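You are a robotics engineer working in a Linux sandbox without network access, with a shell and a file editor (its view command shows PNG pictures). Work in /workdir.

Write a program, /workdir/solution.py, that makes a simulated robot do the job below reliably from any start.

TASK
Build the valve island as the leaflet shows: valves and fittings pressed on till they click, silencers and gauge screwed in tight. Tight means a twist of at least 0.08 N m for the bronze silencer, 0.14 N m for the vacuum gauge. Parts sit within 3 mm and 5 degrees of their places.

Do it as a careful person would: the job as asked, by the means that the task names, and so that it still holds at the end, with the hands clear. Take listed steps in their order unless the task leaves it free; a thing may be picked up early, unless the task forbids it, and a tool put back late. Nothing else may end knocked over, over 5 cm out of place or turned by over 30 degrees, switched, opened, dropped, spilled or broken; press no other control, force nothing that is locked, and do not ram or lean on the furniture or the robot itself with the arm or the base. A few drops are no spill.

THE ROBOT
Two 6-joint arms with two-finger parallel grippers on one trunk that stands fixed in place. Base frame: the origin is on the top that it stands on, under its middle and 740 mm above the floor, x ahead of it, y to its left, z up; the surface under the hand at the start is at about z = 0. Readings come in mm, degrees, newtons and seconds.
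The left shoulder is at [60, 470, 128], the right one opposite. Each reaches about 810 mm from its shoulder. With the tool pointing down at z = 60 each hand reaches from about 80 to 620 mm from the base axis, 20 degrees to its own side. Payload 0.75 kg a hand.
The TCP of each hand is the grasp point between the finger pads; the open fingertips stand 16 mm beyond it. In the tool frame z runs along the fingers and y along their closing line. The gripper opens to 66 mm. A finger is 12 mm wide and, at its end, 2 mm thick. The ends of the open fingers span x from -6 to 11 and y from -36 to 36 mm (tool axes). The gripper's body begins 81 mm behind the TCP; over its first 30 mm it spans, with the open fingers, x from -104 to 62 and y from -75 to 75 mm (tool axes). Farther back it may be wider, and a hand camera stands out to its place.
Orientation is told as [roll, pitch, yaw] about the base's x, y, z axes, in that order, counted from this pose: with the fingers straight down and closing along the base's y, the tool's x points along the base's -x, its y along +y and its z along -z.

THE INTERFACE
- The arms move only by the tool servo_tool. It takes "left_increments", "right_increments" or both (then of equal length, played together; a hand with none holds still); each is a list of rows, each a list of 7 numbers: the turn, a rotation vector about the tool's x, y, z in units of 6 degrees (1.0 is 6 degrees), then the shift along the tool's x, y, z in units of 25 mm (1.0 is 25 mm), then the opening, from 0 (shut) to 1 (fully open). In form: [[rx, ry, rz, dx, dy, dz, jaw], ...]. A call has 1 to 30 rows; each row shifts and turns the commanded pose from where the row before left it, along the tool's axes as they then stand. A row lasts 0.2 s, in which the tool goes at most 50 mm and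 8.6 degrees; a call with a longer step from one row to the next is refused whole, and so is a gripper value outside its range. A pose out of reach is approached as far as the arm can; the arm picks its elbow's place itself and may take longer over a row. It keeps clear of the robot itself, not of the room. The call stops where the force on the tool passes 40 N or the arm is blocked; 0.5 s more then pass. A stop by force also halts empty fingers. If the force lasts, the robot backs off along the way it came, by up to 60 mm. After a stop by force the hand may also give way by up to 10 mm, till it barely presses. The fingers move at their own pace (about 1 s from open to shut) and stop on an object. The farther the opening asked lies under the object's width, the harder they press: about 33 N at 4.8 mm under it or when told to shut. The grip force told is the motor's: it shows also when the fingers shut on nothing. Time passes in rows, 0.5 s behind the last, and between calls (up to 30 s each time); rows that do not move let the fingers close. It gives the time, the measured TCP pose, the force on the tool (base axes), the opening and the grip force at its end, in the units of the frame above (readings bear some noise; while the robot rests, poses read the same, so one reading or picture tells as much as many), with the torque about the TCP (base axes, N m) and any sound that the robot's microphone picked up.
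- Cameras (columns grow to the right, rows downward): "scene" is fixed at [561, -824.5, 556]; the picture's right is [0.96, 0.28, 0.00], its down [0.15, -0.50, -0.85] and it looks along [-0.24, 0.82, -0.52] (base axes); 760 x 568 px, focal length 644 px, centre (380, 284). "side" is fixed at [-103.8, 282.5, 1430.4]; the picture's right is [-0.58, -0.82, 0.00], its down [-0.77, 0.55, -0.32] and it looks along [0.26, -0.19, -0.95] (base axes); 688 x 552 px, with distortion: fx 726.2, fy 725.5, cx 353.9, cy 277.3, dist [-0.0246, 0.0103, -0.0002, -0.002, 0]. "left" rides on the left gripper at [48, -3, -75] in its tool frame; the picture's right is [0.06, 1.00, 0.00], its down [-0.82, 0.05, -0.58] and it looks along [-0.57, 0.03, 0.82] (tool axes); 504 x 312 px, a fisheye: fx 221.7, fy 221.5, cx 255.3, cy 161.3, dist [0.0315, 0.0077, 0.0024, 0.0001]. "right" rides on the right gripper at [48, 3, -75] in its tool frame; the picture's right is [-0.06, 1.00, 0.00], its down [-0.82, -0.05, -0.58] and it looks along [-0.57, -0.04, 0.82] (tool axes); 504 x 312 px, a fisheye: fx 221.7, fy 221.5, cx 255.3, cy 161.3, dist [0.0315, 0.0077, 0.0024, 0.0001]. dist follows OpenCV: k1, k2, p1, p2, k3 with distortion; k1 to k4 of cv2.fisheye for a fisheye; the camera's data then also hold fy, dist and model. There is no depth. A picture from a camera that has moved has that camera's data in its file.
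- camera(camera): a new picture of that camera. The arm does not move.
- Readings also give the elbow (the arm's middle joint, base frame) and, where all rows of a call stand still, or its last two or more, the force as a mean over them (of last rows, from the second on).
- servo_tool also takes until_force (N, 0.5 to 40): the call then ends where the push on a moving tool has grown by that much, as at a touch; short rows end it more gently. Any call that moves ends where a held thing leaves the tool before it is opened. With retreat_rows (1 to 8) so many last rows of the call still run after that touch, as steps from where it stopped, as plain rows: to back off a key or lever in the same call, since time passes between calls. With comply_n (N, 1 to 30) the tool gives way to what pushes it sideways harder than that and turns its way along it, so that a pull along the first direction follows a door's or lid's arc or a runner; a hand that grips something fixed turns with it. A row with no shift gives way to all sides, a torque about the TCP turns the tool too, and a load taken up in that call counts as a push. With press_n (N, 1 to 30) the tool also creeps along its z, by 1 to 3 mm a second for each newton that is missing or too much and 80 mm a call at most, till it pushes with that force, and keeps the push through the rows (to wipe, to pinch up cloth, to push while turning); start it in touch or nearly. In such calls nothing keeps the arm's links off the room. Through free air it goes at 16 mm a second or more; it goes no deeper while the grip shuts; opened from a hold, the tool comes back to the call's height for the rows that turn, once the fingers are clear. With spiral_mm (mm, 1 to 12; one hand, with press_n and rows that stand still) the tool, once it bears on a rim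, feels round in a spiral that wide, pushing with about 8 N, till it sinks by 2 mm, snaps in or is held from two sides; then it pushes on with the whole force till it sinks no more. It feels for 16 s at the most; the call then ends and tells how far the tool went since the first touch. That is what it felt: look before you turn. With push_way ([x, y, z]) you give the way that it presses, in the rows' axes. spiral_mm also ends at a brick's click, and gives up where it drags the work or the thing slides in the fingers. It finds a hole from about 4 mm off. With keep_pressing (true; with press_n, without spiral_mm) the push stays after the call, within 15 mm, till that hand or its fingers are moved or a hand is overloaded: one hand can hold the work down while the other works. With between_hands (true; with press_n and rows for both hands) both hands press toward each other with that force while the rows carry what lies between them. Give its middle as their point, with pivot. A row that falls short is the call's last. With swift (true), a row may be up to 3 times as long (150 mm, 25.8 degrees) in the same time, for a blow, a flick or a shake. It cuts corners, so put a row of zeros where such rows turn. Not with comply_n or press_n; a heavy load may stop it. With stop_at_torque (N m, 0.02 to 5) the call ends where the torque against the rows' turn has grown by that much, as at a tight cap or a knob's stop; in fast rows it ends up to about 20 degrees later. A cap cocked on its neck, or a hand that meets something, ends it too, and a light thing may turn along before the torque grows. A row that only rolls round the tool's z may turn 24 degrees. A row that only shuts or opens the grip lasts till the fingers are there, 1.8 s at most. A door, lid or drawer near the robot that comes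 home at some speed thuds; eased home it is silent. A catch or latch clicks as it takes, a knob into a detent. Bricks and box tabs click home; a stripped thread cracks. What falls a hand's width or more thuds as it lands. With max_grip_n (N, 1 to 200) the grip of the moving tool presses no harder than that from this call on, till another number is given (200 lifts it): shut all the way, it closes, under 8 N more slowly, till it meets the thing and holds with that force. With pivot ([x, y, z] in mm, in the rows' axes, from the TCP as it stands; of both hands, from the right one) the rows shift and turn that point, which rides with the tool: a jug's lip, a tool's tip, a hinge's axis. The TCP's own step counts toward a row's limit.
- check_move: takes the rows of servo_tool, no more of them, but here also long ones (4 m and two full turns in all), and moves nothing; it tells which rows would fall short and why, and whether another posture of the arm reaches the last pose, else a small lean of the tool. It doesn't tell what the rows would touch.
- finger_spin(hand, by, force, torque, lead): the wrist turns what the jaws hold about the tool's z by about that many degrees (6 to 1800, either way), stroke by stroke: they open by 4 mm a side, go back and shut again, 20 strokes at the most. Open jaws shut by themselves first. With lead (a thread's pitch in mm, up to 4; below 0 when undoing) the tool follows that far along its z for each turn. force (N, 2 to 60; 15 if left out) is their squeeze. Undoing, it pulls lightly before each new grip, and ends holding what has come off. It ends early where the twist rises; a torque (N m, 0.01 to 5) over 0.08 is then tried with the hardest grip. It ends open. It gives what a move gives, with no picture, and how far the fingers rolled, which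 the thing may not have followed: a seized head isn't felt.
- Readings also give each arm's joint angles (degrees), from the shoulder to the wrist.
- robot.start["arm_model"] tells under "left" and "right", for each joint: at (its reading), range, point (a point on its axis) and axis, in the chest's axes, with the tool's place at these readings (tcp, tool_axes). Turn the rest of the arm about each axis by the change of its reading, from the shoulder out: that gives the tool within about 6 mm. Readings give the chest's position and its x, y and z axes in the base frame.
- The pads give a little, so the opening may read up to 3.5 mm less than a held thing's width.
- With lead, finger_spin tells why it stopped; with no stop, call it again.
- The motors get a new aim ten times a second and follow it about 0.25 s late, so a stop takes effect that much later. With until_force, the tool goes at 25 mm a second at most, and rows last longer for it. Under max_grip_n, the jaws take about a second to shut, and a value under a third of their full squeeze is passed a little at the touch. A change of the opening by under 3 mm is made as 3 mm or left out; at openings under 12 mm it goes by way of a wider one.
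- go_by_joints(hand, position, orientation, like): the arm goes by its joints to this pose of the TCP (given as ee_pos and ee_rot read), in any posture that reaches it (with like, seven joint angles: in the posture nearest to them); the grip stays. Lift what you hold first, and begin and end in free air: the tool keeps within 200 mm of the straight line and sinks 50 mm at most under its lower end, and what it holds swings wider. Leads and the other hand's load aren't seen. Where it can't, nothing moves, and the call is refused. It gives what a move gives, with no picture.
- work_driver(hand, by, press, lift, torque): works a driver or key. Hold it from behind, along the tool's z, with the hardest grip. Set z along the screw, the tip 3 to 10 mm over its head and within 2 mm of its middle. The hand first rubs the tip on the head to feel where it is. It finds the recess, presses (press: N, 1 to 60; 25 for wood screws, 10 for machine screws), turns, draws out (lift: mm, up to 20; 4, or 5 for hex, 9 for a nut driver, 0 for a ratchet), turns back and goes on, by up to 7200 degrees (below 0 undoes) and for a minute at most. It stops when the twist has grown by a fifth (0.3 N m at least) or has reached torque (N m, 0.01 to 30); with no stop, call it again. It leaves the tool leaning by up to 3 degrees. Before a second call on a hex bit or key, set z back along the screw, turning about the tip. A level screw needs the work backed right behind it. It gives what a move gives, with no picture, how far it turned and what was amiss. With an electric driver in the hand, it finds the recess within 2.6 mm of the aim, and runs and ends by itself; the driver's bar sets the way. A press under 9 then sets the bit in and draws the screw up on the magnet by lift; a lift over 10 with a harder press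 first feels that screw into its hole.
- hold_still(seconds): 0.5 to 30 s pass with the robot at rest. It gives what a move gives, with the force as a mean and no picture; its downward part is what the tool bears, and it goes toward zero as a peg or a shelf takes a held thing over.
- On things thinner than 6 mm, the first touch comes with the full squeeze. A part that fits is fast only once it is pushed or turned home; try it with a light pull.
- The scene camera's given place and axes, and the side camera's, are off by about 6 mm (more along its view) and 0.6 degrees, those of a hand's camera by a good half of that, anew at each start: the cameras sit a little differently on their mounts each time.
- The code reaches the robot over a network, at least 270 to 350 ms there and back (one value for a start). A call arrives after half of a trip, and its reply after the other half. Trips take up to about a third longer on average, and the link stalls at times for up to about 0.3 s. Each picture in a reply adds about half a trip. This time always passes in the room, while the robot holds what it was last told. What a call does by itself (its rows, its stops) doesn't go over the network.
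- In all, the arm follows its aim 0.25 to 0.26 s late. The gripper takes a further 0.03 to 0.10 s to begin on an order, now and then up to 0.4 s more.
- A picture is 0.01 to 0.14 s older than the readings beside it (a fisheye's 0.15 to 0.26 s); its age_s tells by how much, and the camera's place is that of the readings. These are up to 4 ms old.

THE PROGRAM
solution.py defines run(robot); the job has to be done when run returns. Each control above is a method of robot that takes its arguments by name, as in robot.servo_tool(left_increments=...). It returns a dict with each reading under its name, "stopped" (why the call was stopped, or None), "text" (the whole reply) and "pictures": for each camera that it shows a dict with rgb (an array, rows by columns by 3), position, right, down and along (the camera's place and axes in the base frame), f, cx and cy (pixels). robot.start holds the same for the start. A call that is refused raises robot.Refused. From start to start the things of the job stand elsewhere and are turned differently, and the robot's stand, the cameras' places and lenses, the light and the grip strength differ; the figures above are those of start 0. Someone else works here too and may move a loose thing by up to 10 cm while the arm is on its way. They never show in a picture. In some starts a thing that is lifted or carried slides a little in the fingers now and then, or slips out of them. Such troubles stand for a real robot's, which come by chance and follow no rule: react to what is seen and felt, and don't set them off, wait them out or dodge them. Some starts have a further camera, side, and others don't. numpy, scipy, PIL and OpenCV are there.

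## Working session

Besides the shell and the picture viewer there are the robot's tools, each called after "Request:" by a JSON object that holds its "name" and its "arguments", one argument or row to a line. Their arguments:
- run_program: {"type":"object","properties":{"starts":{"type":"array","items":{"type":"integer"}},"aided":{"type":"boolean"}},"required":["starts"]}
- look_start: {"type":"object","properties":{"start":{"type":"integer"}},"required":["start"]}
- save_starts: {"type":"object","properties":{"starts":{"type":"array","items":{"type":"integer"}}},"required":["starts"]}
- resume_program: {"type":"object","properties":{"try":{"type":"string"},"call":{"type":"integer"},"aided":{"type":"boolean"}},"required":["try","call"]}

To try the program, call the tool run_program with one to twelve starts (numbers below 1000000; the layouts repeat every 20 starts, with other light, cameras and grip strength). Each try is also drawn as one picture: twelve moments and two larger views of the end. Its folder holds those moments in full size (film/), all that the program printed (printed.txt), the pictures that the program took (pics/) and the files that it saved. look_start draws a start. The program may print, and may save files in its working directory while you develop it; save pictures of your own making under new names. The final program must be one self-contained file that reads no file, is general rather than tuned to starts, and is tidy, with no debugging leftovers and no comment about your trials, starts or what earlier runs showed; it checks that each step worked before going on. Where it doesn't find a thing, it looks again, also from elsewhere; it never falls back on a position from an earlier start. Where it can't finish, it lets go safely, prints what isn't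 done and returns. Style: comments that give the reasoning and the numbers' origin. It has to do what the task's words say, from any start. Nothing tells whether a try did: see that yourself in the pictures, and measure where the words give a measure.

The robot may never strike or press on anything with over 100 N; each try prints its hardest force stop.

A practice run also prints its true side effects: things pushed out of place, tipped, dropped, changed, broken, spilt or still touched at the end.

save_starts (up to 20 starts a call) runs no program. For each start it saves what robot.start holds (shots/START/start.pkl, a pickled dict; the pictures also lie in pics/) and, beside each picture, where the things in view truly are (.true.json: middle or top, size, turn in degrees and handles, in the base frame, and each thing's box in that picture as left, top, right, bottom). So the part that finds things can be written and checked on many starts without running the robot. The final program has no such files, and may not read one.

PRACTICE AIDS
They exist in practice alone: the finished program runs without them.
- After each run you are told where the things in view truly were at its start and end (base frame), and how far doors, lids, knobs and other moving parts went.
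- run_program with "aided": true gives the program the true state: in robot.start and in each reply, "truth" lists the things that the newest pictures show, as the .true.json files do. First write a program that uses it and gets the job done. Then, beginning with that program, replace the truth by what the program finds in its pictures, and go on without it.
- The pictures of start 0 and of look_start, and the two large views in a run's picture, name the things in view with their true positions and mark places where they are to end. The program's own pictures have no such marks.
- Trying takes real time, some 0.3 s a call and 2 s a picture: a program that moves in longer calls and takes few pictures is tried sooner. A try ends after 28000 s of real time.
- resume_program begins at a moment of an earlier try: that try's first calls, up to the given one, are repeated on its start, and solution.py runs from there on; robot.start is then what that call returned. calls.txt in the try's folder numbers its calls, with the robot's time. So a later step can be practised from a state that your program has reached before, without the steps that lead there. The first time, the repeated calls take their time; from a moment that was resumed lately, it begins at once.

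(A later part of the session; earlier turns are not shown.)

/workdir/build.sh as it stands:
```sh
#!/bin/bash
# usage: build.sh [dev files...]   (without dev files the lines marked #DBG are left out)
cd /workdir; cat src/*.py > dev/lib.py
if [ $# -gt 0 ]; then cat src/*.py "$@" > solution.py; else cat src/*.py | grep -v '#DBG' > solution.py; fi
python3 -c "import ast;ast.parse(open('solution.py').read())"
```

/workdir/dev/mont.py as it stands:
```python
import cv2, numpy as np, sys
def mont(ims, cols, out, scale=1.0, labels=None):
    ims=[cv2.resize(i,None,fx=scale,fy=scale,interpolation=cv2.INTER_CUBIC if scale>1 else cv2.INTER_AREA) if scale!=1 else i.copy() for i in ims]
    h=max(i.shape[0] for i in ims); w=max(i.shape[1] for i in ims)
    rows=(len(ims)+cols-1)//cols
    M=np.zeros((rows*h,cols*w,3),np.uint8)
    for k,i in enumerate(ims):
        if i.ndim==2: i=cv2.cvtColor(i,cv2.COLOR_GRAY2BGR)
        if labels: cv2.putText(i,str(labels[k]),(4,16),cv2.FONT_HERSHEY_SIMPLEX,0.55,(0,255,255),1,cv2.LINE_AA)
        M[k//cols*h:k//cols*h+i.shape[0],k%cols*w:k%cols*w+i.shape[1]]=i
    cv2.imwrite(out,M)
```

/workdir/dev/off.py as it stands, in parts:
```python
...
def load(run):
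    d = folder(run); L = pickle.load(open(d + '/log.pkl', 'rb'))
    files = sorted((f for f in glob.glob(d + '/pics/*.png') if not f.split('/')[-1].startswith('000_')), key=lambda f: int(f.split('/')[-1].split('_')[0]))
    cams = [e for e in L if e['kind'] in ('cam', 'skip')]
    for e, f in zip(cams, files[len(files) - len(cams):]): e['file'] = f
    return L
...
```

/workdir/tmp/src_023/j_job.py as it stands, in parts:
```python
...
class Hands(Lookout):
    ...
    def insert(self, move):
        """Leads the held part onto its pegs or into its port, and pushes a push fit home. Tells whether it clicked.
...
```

```bash
cd /workdir && cat src/e_room.py src/f_find.py
```

```text
# ---------------------------------------------------------------- keeping clear

def opening(width, grade):
    """How far to open for a part; the more room there is, the wider."""
    return min(FULL_GAP, width + max(5, 3 * grade))


class Room:
    """All that stands on the bench as a map of heights. What is clear at one height is then clear above it, too."""

    CELL, CORNER, CELLS = 2.0, np.array([-200.0, -1000.0]), (520, 1000)
    # Margins (mm): of the fingers sideways and downward, then of the rest of the hand. The least lets a fingertip graze.
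    GRADES = ((0, -0.7, 3, 2), (2, 0.4, 4, 3), (4, 0.5, 6, 6), (6, 0.5, 10, 10))
    HOVER, ALONGSIDE, UNDER_WAY = (10, 6, 10, 10), (14, 18, 4, 20), (14, 18, 20, 20)

    def __init__(self, ground, bodies):
        """ground is a height or a map of heights; bodies are the corners of convex things that stand on it."""
        self.heights, self.grown = np.full(self.CELLS, ground, np.float32), {}
        for corners in bodies:
            cells = (corners[:, :2] - self.CORNER) / self.CELL
            first = np.clip(np.floor(cells.min(0)), 0, np.array(self.CELLS) - 1).astype(int)
            covered = np.zeros(np.clip(np.ceil(cells.max(0)) + 1, 1, self.CELLS).astype(int) - first, np.uint8)
            cv2.fillConvexPoly(covered, cv2.convexHull(np.int32((cells - first)[:, ::-1] * 8)), 1, shift=3)
            i, j = (np.argwhere(covered) + first).T
            roofs = ConvexHull(corners, qhull_options="QJ").equations
            roofs = np.unique(roofs[roofs[:, 2] > 0.3].round(4), axis=0)
            tops = -((np.c_[i, j] * self.CELL + self.CORNER) @ roofs[:, :2].T + roofs[:, 3]) / roofs[:, 2]
            self.heights[i, j] = np.maximum(self.heights[i, j], tops.min(1, initial=corners[:, 2].max()))

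    @classmethod
    def places(cls, z=0.0):
        """The middles of all cells."""
        return np.dstack([np.indices(cls.CELLS).transpose(1, 2, 0) * cls.CELL + cls.CORNER, np.full(cls.CELLS, z)])

    def height(self, points, margin=0):
        """The greatest height within margin of each point, or with a negative margin the least."""
        if margin not in self.grown:
            reach = np.arange(-int(abs(margin) / self.CELL), int(abs(margin) / self.CELL) + 1) * self.CELL
            disc = np.uint8(np.hypot(reach, reach[:, None]) < abs(margin) + 0.9)
            self.grown[margin] = (cv2.erode if margin < 0 else cv2.dilate)(self.heights, disc)
        i, j = (np.clip((points[..., k] - self.CORNER[k]) / self.CELL + 0.5, 0, self.CELLS[k] - 1).astype(int) for k in (0, 1))
        return self.grown[margin][i, j]

    def floor(self, points):
        """The height that a part at each point would lie on: narrow things such as sockets don't count."""
        if "floor" not in self.grown:
            self.grown["floor"] = cv2.morphologyEx(self.heights, cv2.MORPH_OPEN, np.ones((13, 13)))
        return self.height(points, "floor")

    def sunk(self, points):
        """How deep a resting body's points seem to lie in what bears it: the calibration errs by up to 3 mm in height."""
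        return float(np.clip((self.height(points, -4) - points[:, 2]).max(), -1.5, 3))

    def headroom(self, tools, points, margin):
        """For each pose, how far points that ride with it stay above all within margin of them."""
        found = []
        for part in np.array_split(np.float32(tools).reshape(-1, 4, 4), np.size(tools) // 4000 + 1):
            placed = np.float32(points) @ part[:, :3, :3].transpose(0, 2, 1) + part[:, None, :3, 3]
            found.append((placed[..., 2] - self.height(placed, margin)).min(1))
        return np.concatenate(found)

    def spare(self, tools, gap, margins, load=None):
        """For each tool pose, how far the hand (and the points of its load) could sink and still keep the margins."""
        fingers = np.vstack(both_fingers(FINGER_SKIN, gap) + ([] if load is None else [load]))
        return np.minimum(self.headroom(tools, HAND_SKIN, margins[2]) - margins[3],
                          self.headroom(tools, fingers, margins[0]) - margins[1])

    def clear(self, tools, gap, margins, load=None):
        return self.spare(tools, gap, margins, load) > 0

    def knee_is_free(self, arm, q):
        """An upper arm that leans back puts its knee, 300 mm up and 80 mm thick, behind the shoulder."""
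        waist, lean = np.radians(np.nan_to_num([SIGN[arm.side] * q[..., 0], q[..., 1]]))
        knee = shoulder_of(arm.side) + 300 * np.stack([np.sin(lean) * np.cos(waist), np.sin(lean) * np.sin(waist), np.cos(lean)], -1)
        return self.height(knee, 56) < knee[..., 2]

    def allows(self, arm, q):
        return ((q >= JOINT_LOW) & (q <= JOINT_HIGH)).all(-1) & self.knee_is_free(arm, q)

    def grade(self, tools, width):
        """For each tool pose the best grade of clearance (0 for none) that it keeps while it closes on a width."""
        grades = np.where(self.clear(tools, width, self.GRADES[0]), 0, -1)
        for number, margins in enumerate(self.GRADES):
            left = np.flatnonzero(grades == number)
            grades[left] += self.clear(tools[left], opening(width, number + 1), margins)
        return grades.clip(0)

    def route(self, arm, goal, gaps, load):
        """The joint angles to pass on the way to goal: while rising as far as is needed, crossing, and coming down."""
        def is_clear(start, end, margins, skip=0):
            count = int(np.abs((end - start) * [1, 1, 1, 0.5, 0.5, 0.3]).max() / 1.5) + 2 + skip
            path = np.linspace(start, end, count)[skip:]
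            tools = np.array([forward(arm.side, q + arm.offset) for q in path])
            return self.knee_is_free(arm, path[2:-2]).all() and all(self.clear(tools, gap, margins, load).all() for gap in gaps)

        def lifted(q):
            """The postures straight above q; where the arm can't keep the tool's lean, shoulder or elbow lift it."""
            tool, found = forward(arm.side, q + arm.offset), {0: q}
            for lift in (20, 40, 70, 110, 160, 230):
                bent = q - [[0, lift / 7, 0, 0, 0, 0], [0, 0, lift / 5, 0, 0, 0]]
                choices = np.vstack([arm.joints_for(shift(z=lift) @ tool), bent.clip(JOINT_LOW, JOINT_HIGH)])
                choices = choices[self.allows(arm, choices) & (np.abs(choices - q).max(1) < 60)]
                found.update({lift: choice for choice in choices[:1]})
            return found

        # Lifting is no help against a wall, so there the way leads round by some posture to the side.
        detours = (arm.q + goal) / 2 + np.random.default_rng(0).normal([0, -15, 0, 0, 0, 0], [20, 15, 20, 20, 15, 50], (200, 6))
        detours = detours[self.allows(arm, detours) & (detours[:, 2] < FOLDED)]
        detours = detours[np.argsort(np.abs(detours - arm.q).sum(1) + np.abs(detours - goal).sum(1))]
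        above = lifted(arm.q), lifted(goal)
        for margins in (self.UNDER_WAY, self.ALONGSIDE):
            starts, ends = ({lift: q for lift, q in each.items() if is_clear(q, q, margins)} for each in above)
            lifts = sorted(((a, b) for a in starts for b in ends), key=lambda pair: sum(pair) + 0.1 * max(pair))
            for (first, last), by in [(pair, []) for pair in lifts] + [(pair, [q]) for pair in lifts[:1] for q in detours]:
                way = [starts[first], *by, ends[last]]
                if all(is_clear(a, b, margins) for a, b in zip(way, way[1:])):
                    margins is self.UNDER_WAY and not by or print("      route", margins, first, last, len(by))  #DBG
                    return way[:first > 0], way[1:], [goal] * (last > 0)
        # A hand that is right next to a wall can only be led away from it.
        start, end = (each[max(lift for lift in each if lift <= 110)] for each in above)
        for by in detours:
            if is_clear(start, by, self.ALONGSIDE, 3) and is_clear(end, by, self.ALONGSIDE, 3):
                print("      route escape")  #DBG
                return [start], [by, end], [goal]
        raise Trouble("no free way")

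    def travel(self, arm, goal, gap=None, load=None):
        """Takes an arm to goal. The fingers go to a new opening on the way, while the hand is up."""
        if not np.isfinite(goal).all():
            raise Trouble("a place is out of reach")
        changing = gap is not None and abs(gap - arm.gap) > 3
        rise, cross, descend = self.route(arm, goal, [arm.gap, gap] if changing else [arm.gap], load)
        if changing:
            done = not rise or arm.swing(rise)
            arm.jaw = min(1.0, gap / FULL_GAP)
            done = done and arm.swing(cross, rest=2) and (not descend or arm.swing(descend, rest=1))
        else:
            done = arm.swing(rise + cross + descend, rest=1)
        if not done:
            raise Trouble("the arm was stopped on its way")

    def free_spots(self, wishes):
        """For each wished place the nearest one with 70 mm of bare bench all round."""
        places = self.places()[::5, ::5].reshape(-1, 3)
        places = places[self.height(places, 70) < 1]
        return [places[np.linalg.norm(places[:, :2] - wish, axis=1).argmin()] for wish in wishes]

    def in_sight(self, eyes, targets):
        """For each eye and target, whether nothing that is higher than the target's place stands between them."""
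        lines = targets[:, None] + (eyes[:, None] - targets)[:, :, None] * np.linspace(0.08, 1, 16)[:, None]
        tops = self.height(lines, 4)
        return ((lines[..., 2] > tops) | (tops <= self.height(targets, 4)[:, None] + 1)).all(2)

    def showing(self, views, point, count):
        """Up to count of the pictures that show a point and what is round it, from near and from different sides."""
        eyes = np.array([view.camera[:3, 3] for view in views]).reshape(-1, 3)
        round_it = point + 14 * np.vstack([np.eye(3), -np.eye(3)])
        worth = (np.array([view.is_free(view.project(round_it)).mean() ** 3 for view in views])
                 * self.in_sight(eyes, point[None])[:, 0] / np.linalg.norm(eyes - point, axis=1) ** 2
                 * unit(eyes - point)[:, 2])
        chosen, least = [], 0.08 * worth.max(initial=0)
        while len(chosen) < count and worth.max(initial=0) > least:
            best = worth.argmax()
            chosen.append(views[best])
            worth *= np.minimum(1, 2 * np.linalg.norm(unit(eyes - point) - unit(eyes[best] - point), axis=1))
        return chosen

    def viewpoints(self, arm, targets, count, distances, taken=()):
        """Joint angles from which the hand's camera sees each of the targets from count well spread sides.

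        Pictures already taken count too. A target shows best just above the fingertips, some 12 to 22 degrees over
        the picture's middle.
        """
        random, tries = np.random.default_rng(int(arm.reply["clock"])), 600 + 10 * len(targets)
        aims = targets[random.integers(len(targets), size=tries)]
        turns = (Rotation.from_euler("z", heading((aims - shoulder_of(arm.side)).T)[:, None], degrees=True)
                 * Rotation.from_rotvec(random.normal(0, [16, 22, 0], (tries, 3)), degrees=True)
                 * Rotation.from_euler("z", random.uniform(-130, 130, (tries, 1)), degrees=True))
        tools = np.tile(FINGERS_DOWN, (tries, 1, 1))
        tools[:, :3, :3] = turns.as_matrix() @ FINGERS_DOWN[:3, :3]
        cameras = tools @ arm.mount
        rays = unit(np.c_[random.uniform(-0.35, 0.35, tries), random.uniform(-0.4, -0.2, tries), np.ones(tries)])
        tools[:, :3, 3] = (aims - (cameras[:, :3, :3] @ rays[..., None])[..., 0] * random.uniform(*distances, (tries, 1))
                           - cameras[:, :3, 3])
        q = arm.joints_for(tools)
        good = self.allows(arm, q) & (q[:, 2] < FOLDED) & (np.abs(q[:, 3]) < 70)
        good[good] = self.clear(tools[good], FULL_GAP, self.UNDER_WAY)
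        q, cameras = q[good], np.array([view.camera for view in taken] + list(tools[good] @ arm.mount)).reshape(-1, 4, 4)

        sights = targets - cameras[:, None, :3, 3]
        local = unit(sights @ cameras[:, :3, :3])
        shown = ((local[..., 1] < -0.08) & (local[..., 1] > -0.55) & (local[..., 2] > 0.68) & (unit(sights)[..., 2] < -0.6)
                 & (np.linalg.norm(sights, axis=2) < 1.3 * distances[1]) & self.in_sight(cameras[:, :3, 3], targets))
        sights, novelty, seen = unit(sights), np.full(shown.shape, 0.8), np.zeros(len(targets))
        chosen, at = [], arm.q
        for step in range(len(cameras) * bool(len(q))):
            best = step
            if step >= len(taken):
                gain = (novelty * shown * (seen < count))[len(taken):].sum(1)
                if gain.max() < 0.1 + 0.008 * len(targets):
                    break
                best = (gain / gain.max() - np.abs(q - at).max(1) / 320).argmax()
                at = q[best]
                chosen.append(at)
                best += len(taken)
            seen += shown[best] * (novelty[best] > 0.1)
            novelty = np.where(shown[best], np.minimum(novelty, np.linalg.norm(sights - sights[best], axis=2)), novelty)
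        return chosen


# ---------------------------------------------------------------- finding things by colour and outline

# Each material's mean and spread, measured against the trays' grey so that a camera's cast and gain drop out:
# warmth (blue to orange), tint (red to green), brightness (all as logarithms) and speckle.
COLOURS = {
    "tray": ((0.00, 0.00, 0.0, 0.09), (0.025, 0.015, 0.35, 0.06)),
    "wood": ((0.40, 0.00, 0.0, 0.10), (0.06, 0.02, 0.35, 0.06)),
    "white": ((0.11, -0.015, 0.2, 0.11), (0.04, 0.015, 0.5, 0.07)),
    "black": ((0.08, -0.015, -1.1, 0.14), (0.09, 0.04, 0.35, 0.08)),
    "bronze": ((0.32, -0.015, -0.3, 0.32), (0.08, 0.025, 0.4, 0.05)),
    "brass": ((0.71, 0.20, -0.5, 0.24), (0.15, 0.07, 0.45, 0.12)),
    "seal": ((0.95, -0.36, -0.45, 0.12), (0.15, 0.07, 0.3, 0.09)),
    "blue": ((-0.48, -0.12, -0.9, 0.23), (0.14, 0.06, 0.45, 0.09)),
    "tote": ((-0.13, 0.00, -0.9, 0.10), (0.06, 0.03, 0.45, 0.07)),
}
LAYERS = list(COLOURS) + ["metal", "hole"]


def tones(view):
    logs = np.log(view.image + 6)
    grey = np.log(view.rgb.astype(np.float32).mean(2) + 6)
    speckle = cv2.medianBlur(np.abs(cv2.GaussianBlur(grey, (0, 0), 0.7) - cv2.GaussianBlur(grey, (0, 0), 2)), 5)
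    mix = np.float32([[0.617, -0.787, 0], [0.170, 1.404, 1], [-0.787, -0.617, 0]])
    return np.dstack([logs @ mix, np.sqrt(speckle)])


def tray_grey(views):
    """The trays' tone in one camera. The bench's wood is the commonest warm tone, and the trays are 0.4 colder."""
    values = np.vstack([tones(view)[::3, ::3][view.free[::3, ::3]] for view in views])
    mode = np.array([0.4, 0.0, 0.0])
    for widths in ((0.12, 0.08, 0.05, 0.04), (0.04, 0.03, 0.02, 0.02)):
        for width in widths:
            weight = np.exp(-0.5 * ((values[:, :2] - mode[:2]) ** 2).sum(1) / width ** 2)
            mode = weight @ values[:, :3] / (weight.sum() + 1e-9)
        found, mode = mode, mode - [0.4, 0, 0]
    return np.r_[found, 0]


def materials(view):
    """For each of LAYERS a picture of the evidence for it, from -100 to 100; it is 0 where nothing can be seen."""
    if view.layers is None:
        values = tones(view) - np.float32(view.arm.grey)
        odds = np.array([(1 + (((values - np.float32(mean)) / np.float32(spread)) ** 2).sum(2) / 8) ** -6 / np.prod(spread)
                         for mean, spread in COLOURS.values()])
        chances = dict(zip(COLOURS, odds / (odds.sum(0) + 1)))
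        # An overexposed pixel has lost its tone, and the sharp edges of black things pass for speckle.
        burnt = np.clip((view.image.max(2) - 236) / 12, 0, 1) * (view.image.min(2) > 205)
        chances = {name: chance * (1 - burnt) + burnt * (name == "white") for name, chance in chances.items()}
        chances["black"] += 0.7 * chances["bronze"] * np.clip(-0.8 - 2 * values[..., 2], 0, 1)
        # Bare metal mirrors what is round it, so its colour tells little; a hole's tells nothing.
        chances["metal"] = 0.5 + 0.3 * (chances["white"] + chances["bronze"]) - 0.2 * (chances["tray"] + chances["wood"])
        chances["hole"] = np.full_like(chances["metal"], 0.5)
        view.layers = np.int8([np.rint(200 * cv2.GaussianBlur(chances[name], (0, 0), 0.8) - 100) * view.free
                               for name in LAYERS])
    return view.layers


def colour_match(kind, poses, views):
    """For each pose, how well the pictures have the part's colours where it would show: from -1 to 1."""
    points, normals, layers, areas = kind.patches
    total = np.zeros(len(poses))
    for view in views:
        local = np.float32(inverse(view.camera) @ poses)
        placed = points @ local[:, :3, :3].transpose(0, 2, 1) + local[:, None, :3, 3]
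        shown = np.maximum(0, -(unit(placed) * (normals @ local[:, :3, :3].transpose(0, 2, 1))).sum(2)) * areas
        pixels = (view.pixels(placed) + 0.5).astype(int)
        evidence = materials(view)
        total += (shown * evidence[layers, pixels[..., 1].clip(0, evidence.shape[1] - 1),
                                   pixels[..., 0].clip(0, evidence.shape[2] - 1)]).sum(1) / 100
    return total / max(len(views), 1) / (areas.sum() / 4)       # on average a body shows a quarter of its surface's area


def colour_votes(names, radius, points, views, known):
    """For each point the share of some colours within radius of it, on average over the near and steep views.

    Where one of the known bodies shows, a picture has no say.
    """
    votes, total = np.zeros(len(points)), np.full(len(points), 0.3)
    for view in views:
        sights = points - view.camera[:3, 3]
        distance = np.linalg.norm(sights, axis=1)
        near = np.flatnonzero((distance < 340) & (sights[:, 2] < -0.6 * distance) & (sights @ view.camera[:3, 2] > 0))
        if len(near):
            free = np.float32(view.free)
            for corners in known:
                view.paint(free, corners, 0)
            pixels = view.project(points[near])
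            weight = (200 / distance[near]) ** 2 * sample(free, pixels)
            colour = free * sum(np.float32(materials(view)[LAYERS.index(name)]) + 100 for name in names) / 200
            blur = radius * view.focal[0] / np.percentile(distance[near], 25)
            votes[near] += weight * sample(cv2.GaussianBlur(colour, (0, 0), blur), pixels)
            total[near] += weight
    return votes / total


def jostle(poses, spread, about):
    """Each pose moved at random by about spread, along and round the axes of about."""
    steps = np.random.default_rng(len(poses)).normal(0, spread, (len(poses), 6))
    moves = np.tile(np.eye(4), (len(poses), 1, 1))
    moves[:, :3, :3], moves[:, :3, 3] = Rotation.from_rotvec(steps[:, 3:], degrees=True).as_matrix(), steps[:, :3]
    return poses @ about @ moves @ inverse(about)


def refine(kind, pose, views, spread, about, blockers=()):
    """A part's pose near a guess, by its edges, and that pose's merit. Above 0.7 it is sure, under 0.5 wrong.

    The merit is the share of edges found, with half of the colour match added.
    """
    pose, share, _ = max((fit_edges(views, kind.shape, pose @ rot_z(spin), spread, (5, 4, 3, 2, 1.5), rot_z(-spin) @ about,
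                                    blockers) for spin in kind.spins), key=lambda fit: fit[1])
    return pose, share + 0.5 * float(colour_match(kind, pose[None], views)[0])


def locate(kind, poses, views, spread, about, blockers=()):
    """As refine, from many guesses. The best climb to where the colours fit, and the edges decide among them."""
    poses = poses[np.argsort(-colour_match(kind, poses, views))[:14]]
    for stage in range(8):
        tried = jostle(np.repeat(poses, 24, 0), np.minimum(spread, [3.5] * 3 + [17] * 3) * 0.75 ** stage, about)
        tried = tried.reshape(-1, 24, 4, 4)
        tried[:, 0] = poses
        scores = colour_match(kind, tried.reshape(-1, 4, 4), views).reshape(-1, 24)
        poses = tried[np.arange(len(poses)), scores.argmax(1)][np.argsort(-scores.max(1))[:13 - stage]]
    fits = []
    for pose in poses:
        if all(kind.apart(pose, other) > 3 for other, _ in fits):
            fits.append(refine(kind, pose, views, np.minimum(spread, [3] * 3 + [9] * 3), about, blockers))
    return max(fits, key=lambda fit: fit[1])


def search(kind, near, views, floor, blockers=()):
    """As locate, for a part that may be turned any way and whose heart is near a point, over a floor of some height."""
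    spread = [3 + 0.25 * kind.blur] * 3 + [120] * 3
    poses = jostle(np.tile(shift(*near) @ inverse(kind.heart), (2400, 1, 1)), spread, kind.heart)
    # Half of the tries lie as the part would on a level floor.
    rests = np.array([shift(*near[:2], floor) @ rot_z(yaw) @ rest for rest in kind.lies for yaw in range(0, 360, 6)])
    rests[:, :2, 3] -= (rests @ kind.heart)[:, :2, 3] - near[:2]
    poses[::2] = jostle(rests[np.arange(1200) % len(rests)], spread[:3] + [5, 5, 5], kind.heart)
    return locate(kind, poses, views, spread, kind.heart, blockers)


def track(kind, held, view):
    """The pose of a part in the hand, in the tool's frame, and its merit.

    From where it was, the part can slide and swivel between the fingers, and a round one may be turned any way about
    its axis. It can hardly move across the fingers.
    """
    about, spread = inverse(held) @ shift(*FINGERTIP), np.array([1.5, 0.4, 1.5, 1.5, 5, 1.5])
    if kind.is_round and abs(held[1, 2]) < 0.5:
        about, spread[5] = shift(z=about[2, 3]) @ rot_z(heading(held[1, :2]) - 90), 12
    guess, wide = view.tool @ held, spread * [3, 1, 3, 1, 3, 1]
    pose, merit = refine(kind, guess, [view], spread, about)
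    # Edges are caught from 2 mm off, so slides are tried in steps of 3 mm. The colours catch a wide swivel.
    fits = [fit_edges([view], kind.shape, view.tool @ shift(x, 0, z) @ held, spread, (5, 3), about)
            for x, z, _ in grid((-9, 9), (-9, 9), 3) if 0 < np.hypot(x, z) < 10]
    fits = [refine(kind, fit[0], [view], spread, about) for fit in sorted(fits, key=lambda fit: -fit[1])[:4]]
    if max(merit, *(fit[1] for fit in fits)) < 0.7:
        fits.append(locate(kind, jostle(np.tile(guess, (1000, 1, 1)), wide, about), [view], wide, about))
    # Seen end-on, a wrong fit can be up to 0.17 better by chance, and one that leans the other way just as good.
    gains = [other_merit - merit - 0.008 * angle_between(other[:3, 2], guess[:3, 2]) for other, other_merit in fits]
    if max(gains) > 0.17:
        print("      track wide", round(merit, 2), round(fits[np.argmax(gains)][1], 2), round(kind.apart(pose, fits[np.argmax(gains)][0]), 1))  #DBG
        pose, merit = fits[np.argmax(gains)]
    return inverse(view.tool) @ pose, merit
```

```bash
cd /workdir && grep -h "heard" runs/02[123]_*/printed.txt | grep -v snap | head; ./build.sh && wc solution.py && (python3 -m pyflakes solution.py 2>&1 | head); awk 'length>120' solution.py | wc -l; awk 'length>130{print length": "FNR}' solution.py | tr '\n' ' '; python3 - <<'E'
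import ast,re
s=open('solution.py').read(); t=ast.parse(s)
names=[n.name for n in ast.walk(t) if isinstance(n,(ast.FunctionDef,ast.ClassDef))]
names+=[x.id for n in t.body if isinstance(n,ast.Assign) for tg in n.targets for x in ast.walk(tg) if isinstance(x,ast.Name)]
names+=[n.attr for n in ast.walk(t) if isinstance(n,ast.Attribute) and isinstance(n.ctx,ast.Store)]
print([n for n in set(names) if len(re.findall(r'\b%s\b'%n,s))<2])
# unused locals / args
for f in ast.walk(t):
    if isinstance(f,ast.FunctionDef):
        st={n.id for n in ast.walk(f) if isinstance(n,ast.Name) and isinstance(n.ctx,ast.Store)}|{a.arg for a in f.args.args}
        ld={n.id for n in ast.walk(f) if isinstance(n,ast.Name) and isinstance(n.ctx,ast.Load)}
        u=st-ld-{'_','self'}
        if u: print(f.name,u)
E
grep -n -i -E "\b(run|runs|trial|try|tries|start|starts|earlier|debug)\b" solution.py | grep -E '#|"""' | cut -c1-170
```

```text
      heard thud in ['follow', 'swing', 'travel'] 699.9
  2265  15736 123936 solution.py
python3.13: No module named pyflakes
71
135: 371 133: 937 133: 1262 138: 1280 133: 1300 134: 1360 131: 1517 139: 1829 137: 2113 138: 2223 ['wrap']
sweep {'row'}
find_leaflet {'attempt'}
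110:# Link lengths as robot.start["arm_model"] gives them. Its third joint is fixed and left out.
516:# The manifold block, measured in pictures from all sides. Its x runs along it toward the robot's right, its y away
1205:    # Half of the tries lie as the part would on a level floor.
```

```bash
cd /workdir && grep -l thud runs/02[123]_*/printed.txt; grep -n -B16 -A26 thud runs/023_start67/printed.txt | cut -c1-220
```

```text
runs/023_start67/printed.txt
130-    hover 0.87 3.2
131-      funnel [-0.07  0.04  0.88] [-0.37  0.01 -0.08]
132-    lower [-0.39  0.09 36.94] [0.3 0.6 0. ]
133-    lower [ 0.4   0.34 34.13] [-1.   0.8  0.8]
134-    lower [ 0.5   0.02 31.12] [ 0.7 -1.   2.4]
135-    lower [ 0.66 -0.54 27.95] [ 0.3 -1.   1.7]
136-    lower [ 0.82 -0.11 23.59] [ 0.1 -1.2  1.5]
137-    lower [ 0.3   0.57 18.65] [ 1.6 -1.8  1. ]
138-    lower [ 0.57 -0.23 14.61] [ 0.3 -1.6  0.7]
139-    lower [ 0.38  0.63 10.64] [ 0.4 -1.6  1.1]
140-    lower [ 0.52 -0.28  6.55] [ 1.1 -0.5  1.9]
141-    lower [0.08 0.44 2.51] [0.4 0.1 1. ]
142-    lower [-0.02  0.48  0.13] [0.8 0.1 1.1]
143-    shut 55.3 56.0 [-0.23  0.77 -0.18]
144-   STOP ['clock: 693.6', 'head pan, tilt: [8.8, 58.3]', 'stopped in row 7 (left hand): the held thing left the tool; the commanded pose is now the measured one'] [-1.2  1.3 -0.2]
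145-Trouble: a solenoid valve has slipped out of the fingers.
146:      heard thud in ['follow', 'swing', 'travel'] 699.9
147-    follow block 0.73 [ 0.63  0.11  0.05  0.04  0.06 -0.03]
148-  [call 367 pic 112]
149-      route (14, 18, 20, 20) 0 0 1
150-    follow block 0.68 [ 0.02 -0.65 -0.33 -0.14  0.01 -0.05]
151-    gone bronze silencer [470.15 -88.51  15.91] 0.53
152-  spotted solenoid valve [228.11  -3.73  28.55] 0.65
153-    examine solenoid valve 0.7 [227.96  -5.61  27.24] 2.5
154-MOVE solenoid valve 0 left seat cost 5.0 56.0 66.0 leans [1. 0.] t 1000.7
155-    hover 0.97 0.6
156-      funnel [ 0.01 -0.46 -1.1 ] [-0.26  0.01  0.41]
157:    lower [ 0.39 -1.13 38.58] [ 0.8 -0.9  0.6] thud
158:    lower [ 0.23 -0.32 35.4 ] [ 0.8 -1.9  1.4] thud
159:    lower [-0.45  0.5  31.64] [ 0.9 -1.   1.6] thud
160:    lower [-0.12  0.07 28.18] [ 0.7 -0.5  2.7] thud
161:    lower [-0.22 -0.3  24.17] [ 0.5 -0.7  1.5] thud
162:    lower [-0.51  0.84 19.99] [-0.2 -0.6  0.8] thud
163:    lower [-0.45 -0.12 16.86] [ 0.8 -1.   1.7] thud
164:    lower [-0.46 -0.3  12.51] [ 0.4 -1.3  1.1] thud
165:    lower [-0.48 -0.04  7.72] [ 0.7 -0.6  1.7] thud
166:    lower [-0.23 -0.43  4.09] [-0.6 -0.6  1.1] thud
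167:    lower [0.8  0.16 0.35] [ 0.2 -1.3  1.9] thud
168-    shut 55.3 56.0 [0.67 0.31 0.19]
169-    in hand 0.79 [-0.6   0.01  1.13] tilt 1.0 55.3
170-    in hand 0.95 [-0.18  0.08  0.39] tilt 0.3 55.3
171-    block 0.72 [-0.55 -0.49 -0.41  0.09  0.06 -0.1 ]
172-      funnel [-0.44  0.14 -0.71] [ 0.45 -0.07  0.09]
173-    lower [ 0.44 -0.58 10.35] [-0.7 -0.1  4.5]
174-    lower [ 0.54 -0.52  9.69] [-3.2  3.9 13.8]
175-    push 10 [ 0.4  -0.07  7.7 ] [ 1.4 -1.4  5.5] set()
176-    push 15 [0.32 0.2  6.69] [ 0.  -1.4 11.4] set()
177-    push 19 [ 0.25 -0.15  5.77] [ 0.7  0.  14.8] set()
178-    push 22 [ 0.48 -0.22  4.91] [ 0.8 -1.6 18.1] set()
179-      heard snap in ['bear', 'push', 'insert'] 1056.8
180-    push 25 [ 0.46 -0.32  0.8 ] [ 2.3 -1.7 21.4] {'snap'}
181-    block 0.81 [-0.41 -0.2  -0.2   0.11 -0.01 -0.05]
182-    on seat solenoid valve 1 0.95 [-0.01  0.12 -1.15 -0.17 -0.13 -0.88]
183-    TRUE glance [408.0, 154.0, 66.0] tilt 0
184-  [call 522 pic 172]
185-PRESS solenoid valve 0 left cost 0.0 lean 0 t 1062.3
186-      funnel [ 0.24  0.14 -0.28] [-0.   -0.29 -0.12]
187-    lower [ 0.57 -0.42  3.31] [-2.4  0.8 11.5]
188-    lower [ 0.69 -0.54  3.18] [-1.5  1.2 16.1]
189-    push 10 [0.73 0.08 1.33] [-0.2 -0.6  6.7] set()
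190-    push 15 [ 0.63 -0.01  1.18] [ 0.   0.  11.5] set()
191-    push 19 [ 0.66 -0.13  1.02] [-1.1 -0.5 15.9] set()
192-    push 22 [ 0.67 -0.13  0.93] [ 1.5 -2.8 22.9] set()
193-    push 25 [ 0.68 -0.18  0.85] [ 2.6 -3.3 24.9] set()
```

```bash
cd /workdir && cat > tmp/q14.py <<'E'
import sys,glob; sys.path.insert(0,'dev')
from off import *
def show(run,t0,t1):
    for e in load(run):
        if e['kind']=='call' and t0<=e['reply']['clock']<=t1:
            h=e['h']; r=e['reply']; print(r['clock'],e['tag'][1:4],h,r[h+'_ee_pos'],'gap',r[h+'_finger_gap'],'grip',r[h+'_grip_force'],r.get('heard'),(r['stopped'] or '')[:30])
        if e['kind']=='cam' and t0<=e['clock']<=t1:
            print('   cam',e['clock'],e['h'],[(t['name'][-5:],t['centre']) for t in e['truth'] if 'solen' in t['name']][:4])
if __name__=='__main__': show(sys.argv[1],float(sys.argv[2]),float(sys.argv[3]))
E
python3 tmp/q14.py 023_start67 688 712 | cut -c1-250
python3 - <<'E'
import sys,glob; sys.path.insert(0,'dev')
from off import *
for d in sorted(glob.glob('runs/02[123]_*')):
    try: L=[e for e in load(d[5:]) if e['kind']=='call']
    except Exception as x: continue
    for i,e in enumerate(L):
        if 'left the tool' in (e['reply']['stopped'] or '') and 'roll' not in e['tag']:
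            h=e['h']; print(d[5:],e['reply']['clock'],e['tag'][2],'z',e['reply'][h+'_ee_pos'][2],'gaps',[x['reply'][h+'_finger_gap'] for x in L[i-1:i+5]],[x['reply'].get('heard') for x in L[i:i+5]])
E
```

```text
688.1 ['nudge', 'descend', 'pick'] left [234.8, -16.3, 36.4] gap 65.5 grip 0.0 None 
689.2 ['nudge', 'descend', 'pick'] left [234.8, -16.4, 34.0] gap 65.5 grip 0.0 None 
691.0 ['set_gap', 'pick', 'bring'] left [234.5, -16.1, 33.4] gap 55.3 grip 33.2 None 
693.6 ['follow', 'glide', 'withdraw'] left [234.8, -17.4, 60.6] gap 25.2 grip 33.1 None stopped in row 7 (left hand): 
694.6 ['relax', 'empty_hands', 'recover'] left [235.2, -17.5, 61.2] gap 25.2 grip 32.9 None 
695.7 ['relax', 'empty_hands', 'recover'] right [273.3, -454.4, 228.1] gap 66.1 grip 0.0 None 
697.8 ['follow', 'swing', 'travel'] left [235.0, -17.8, 181.8] gap 25.2 grip 32.5 None 
699.9 ['follow', 'swing', 'travel'] left [257.9, 41.4, 168.3] gap 66.1 grip 0.1 thud 
   cam 699.9 left [('valve', [239.0, -190.0, 19.0]), ('valve', [228.0, -10.0, 27.0]), ('valve', [615.0, -197.0, 11.0]), ('valve', [292.0, -121.0, 19.0])]
703.9 ['follow', 'swing', 'travel'] left [249.2, -17.6, 173.3] gap 66.1 grip 0.1 None 
   cam 703.9 left [('valve', [239.0, -190.0, 19.0]), ('valve', [228.0, -10.0, 27.0]), ('valve', [615.0, -197.0, 11.0]), ('valve', [292.0, -121.0, 19.0])]
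706.5 ['follow', 'swing', 'travel'] left [349.0, 52.4, 157.0] gap 66.1 grip 0.1 None 
   cam 706.5 left [('valve', [239.0, -190.0, 19.0]), ('valve', [228.0, -10.0, 27.0]), ('valve', [615.0, -197.0, 11.0]), ('valve', [292.0, -121.0, 19.0])]
710.4 ['follow', 'swing', 'travel'] left [328.1, 153.1, 161.9] gap 66.1 grip 0.0 None 
   cam 710.4 left [('valve', [239.0, -190.0, 19.0]), ('valve', [228.0, -10.0, 27.0]), ('valve', [615.0, -197.0, 11.0]), ('valve', [292.0, -121.0, 19.0])]
021_start46 1515.0 swing z 101.6 gaps [14.6, 0.0, 0.0, 0.0, 0.0, 66.0] [None, None, None, None, None]
021_start48 1961.3 swing z 81.8 gaps [18.5, 0.0, 0.0, 0.0, 0.0, 66.0] [None, None, None, None, None]
022_start58 1075.3 swing z 150.9 gaps [55.2, 2.8, 0.0, 0.0, 65.4, 65.4] [None, None, None, None, None]
022_start58 1424.4 swing z 38.6 gaps [14.6, 0.0, 0.0, 0.0, 0.0, 65.7] [None, None, None, None, None]
022_start59 1613.2 swing z 130.6 gaps [14.3, 0.0, 0.0, 0.0, 0.0, 66.0] [None, None, None, None, None]
022_start59 1939.0 swing z 66.3 gaps [18.7, 0.0, 0.0, 0.0, 0.0, 65.6] [None, None, None, None, None]
022_start59 2108.7 swing z 113.5 gaps [18.5, 0.0, 0.0, 0.0, 0.0, 66.0] [None, None, None, None, None]
023_start65 808.2 swing z 149.7 gaps [55.2, 12.4, 0.0, 0.0, 65.5, 65.5] [None, None, None, None, None]
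023_start67 693.6 glide z 60.6 gaps [55.3, 25.2, 25.2, 25.2, 25.2, 66.1] [None, None, None, None, 'thud']
023_start69 1030.4 swing z 114.7 gaps [55.4, 16.2, 0.0, 0.0, 0.0, 66.0] [None, None, None, None, None]
023_start69 2245.8 swing z 87.4 gaps [18.6, 0.0, 0.0, 0.0, 0.0, 66.0] [None, None, None, None, None]
023_start70 1106.1 swing z 90.8 gaps [55.4, 0.0, 0.0, 0.0, 0.0, 65.9] [None, None, None, None, None]
```

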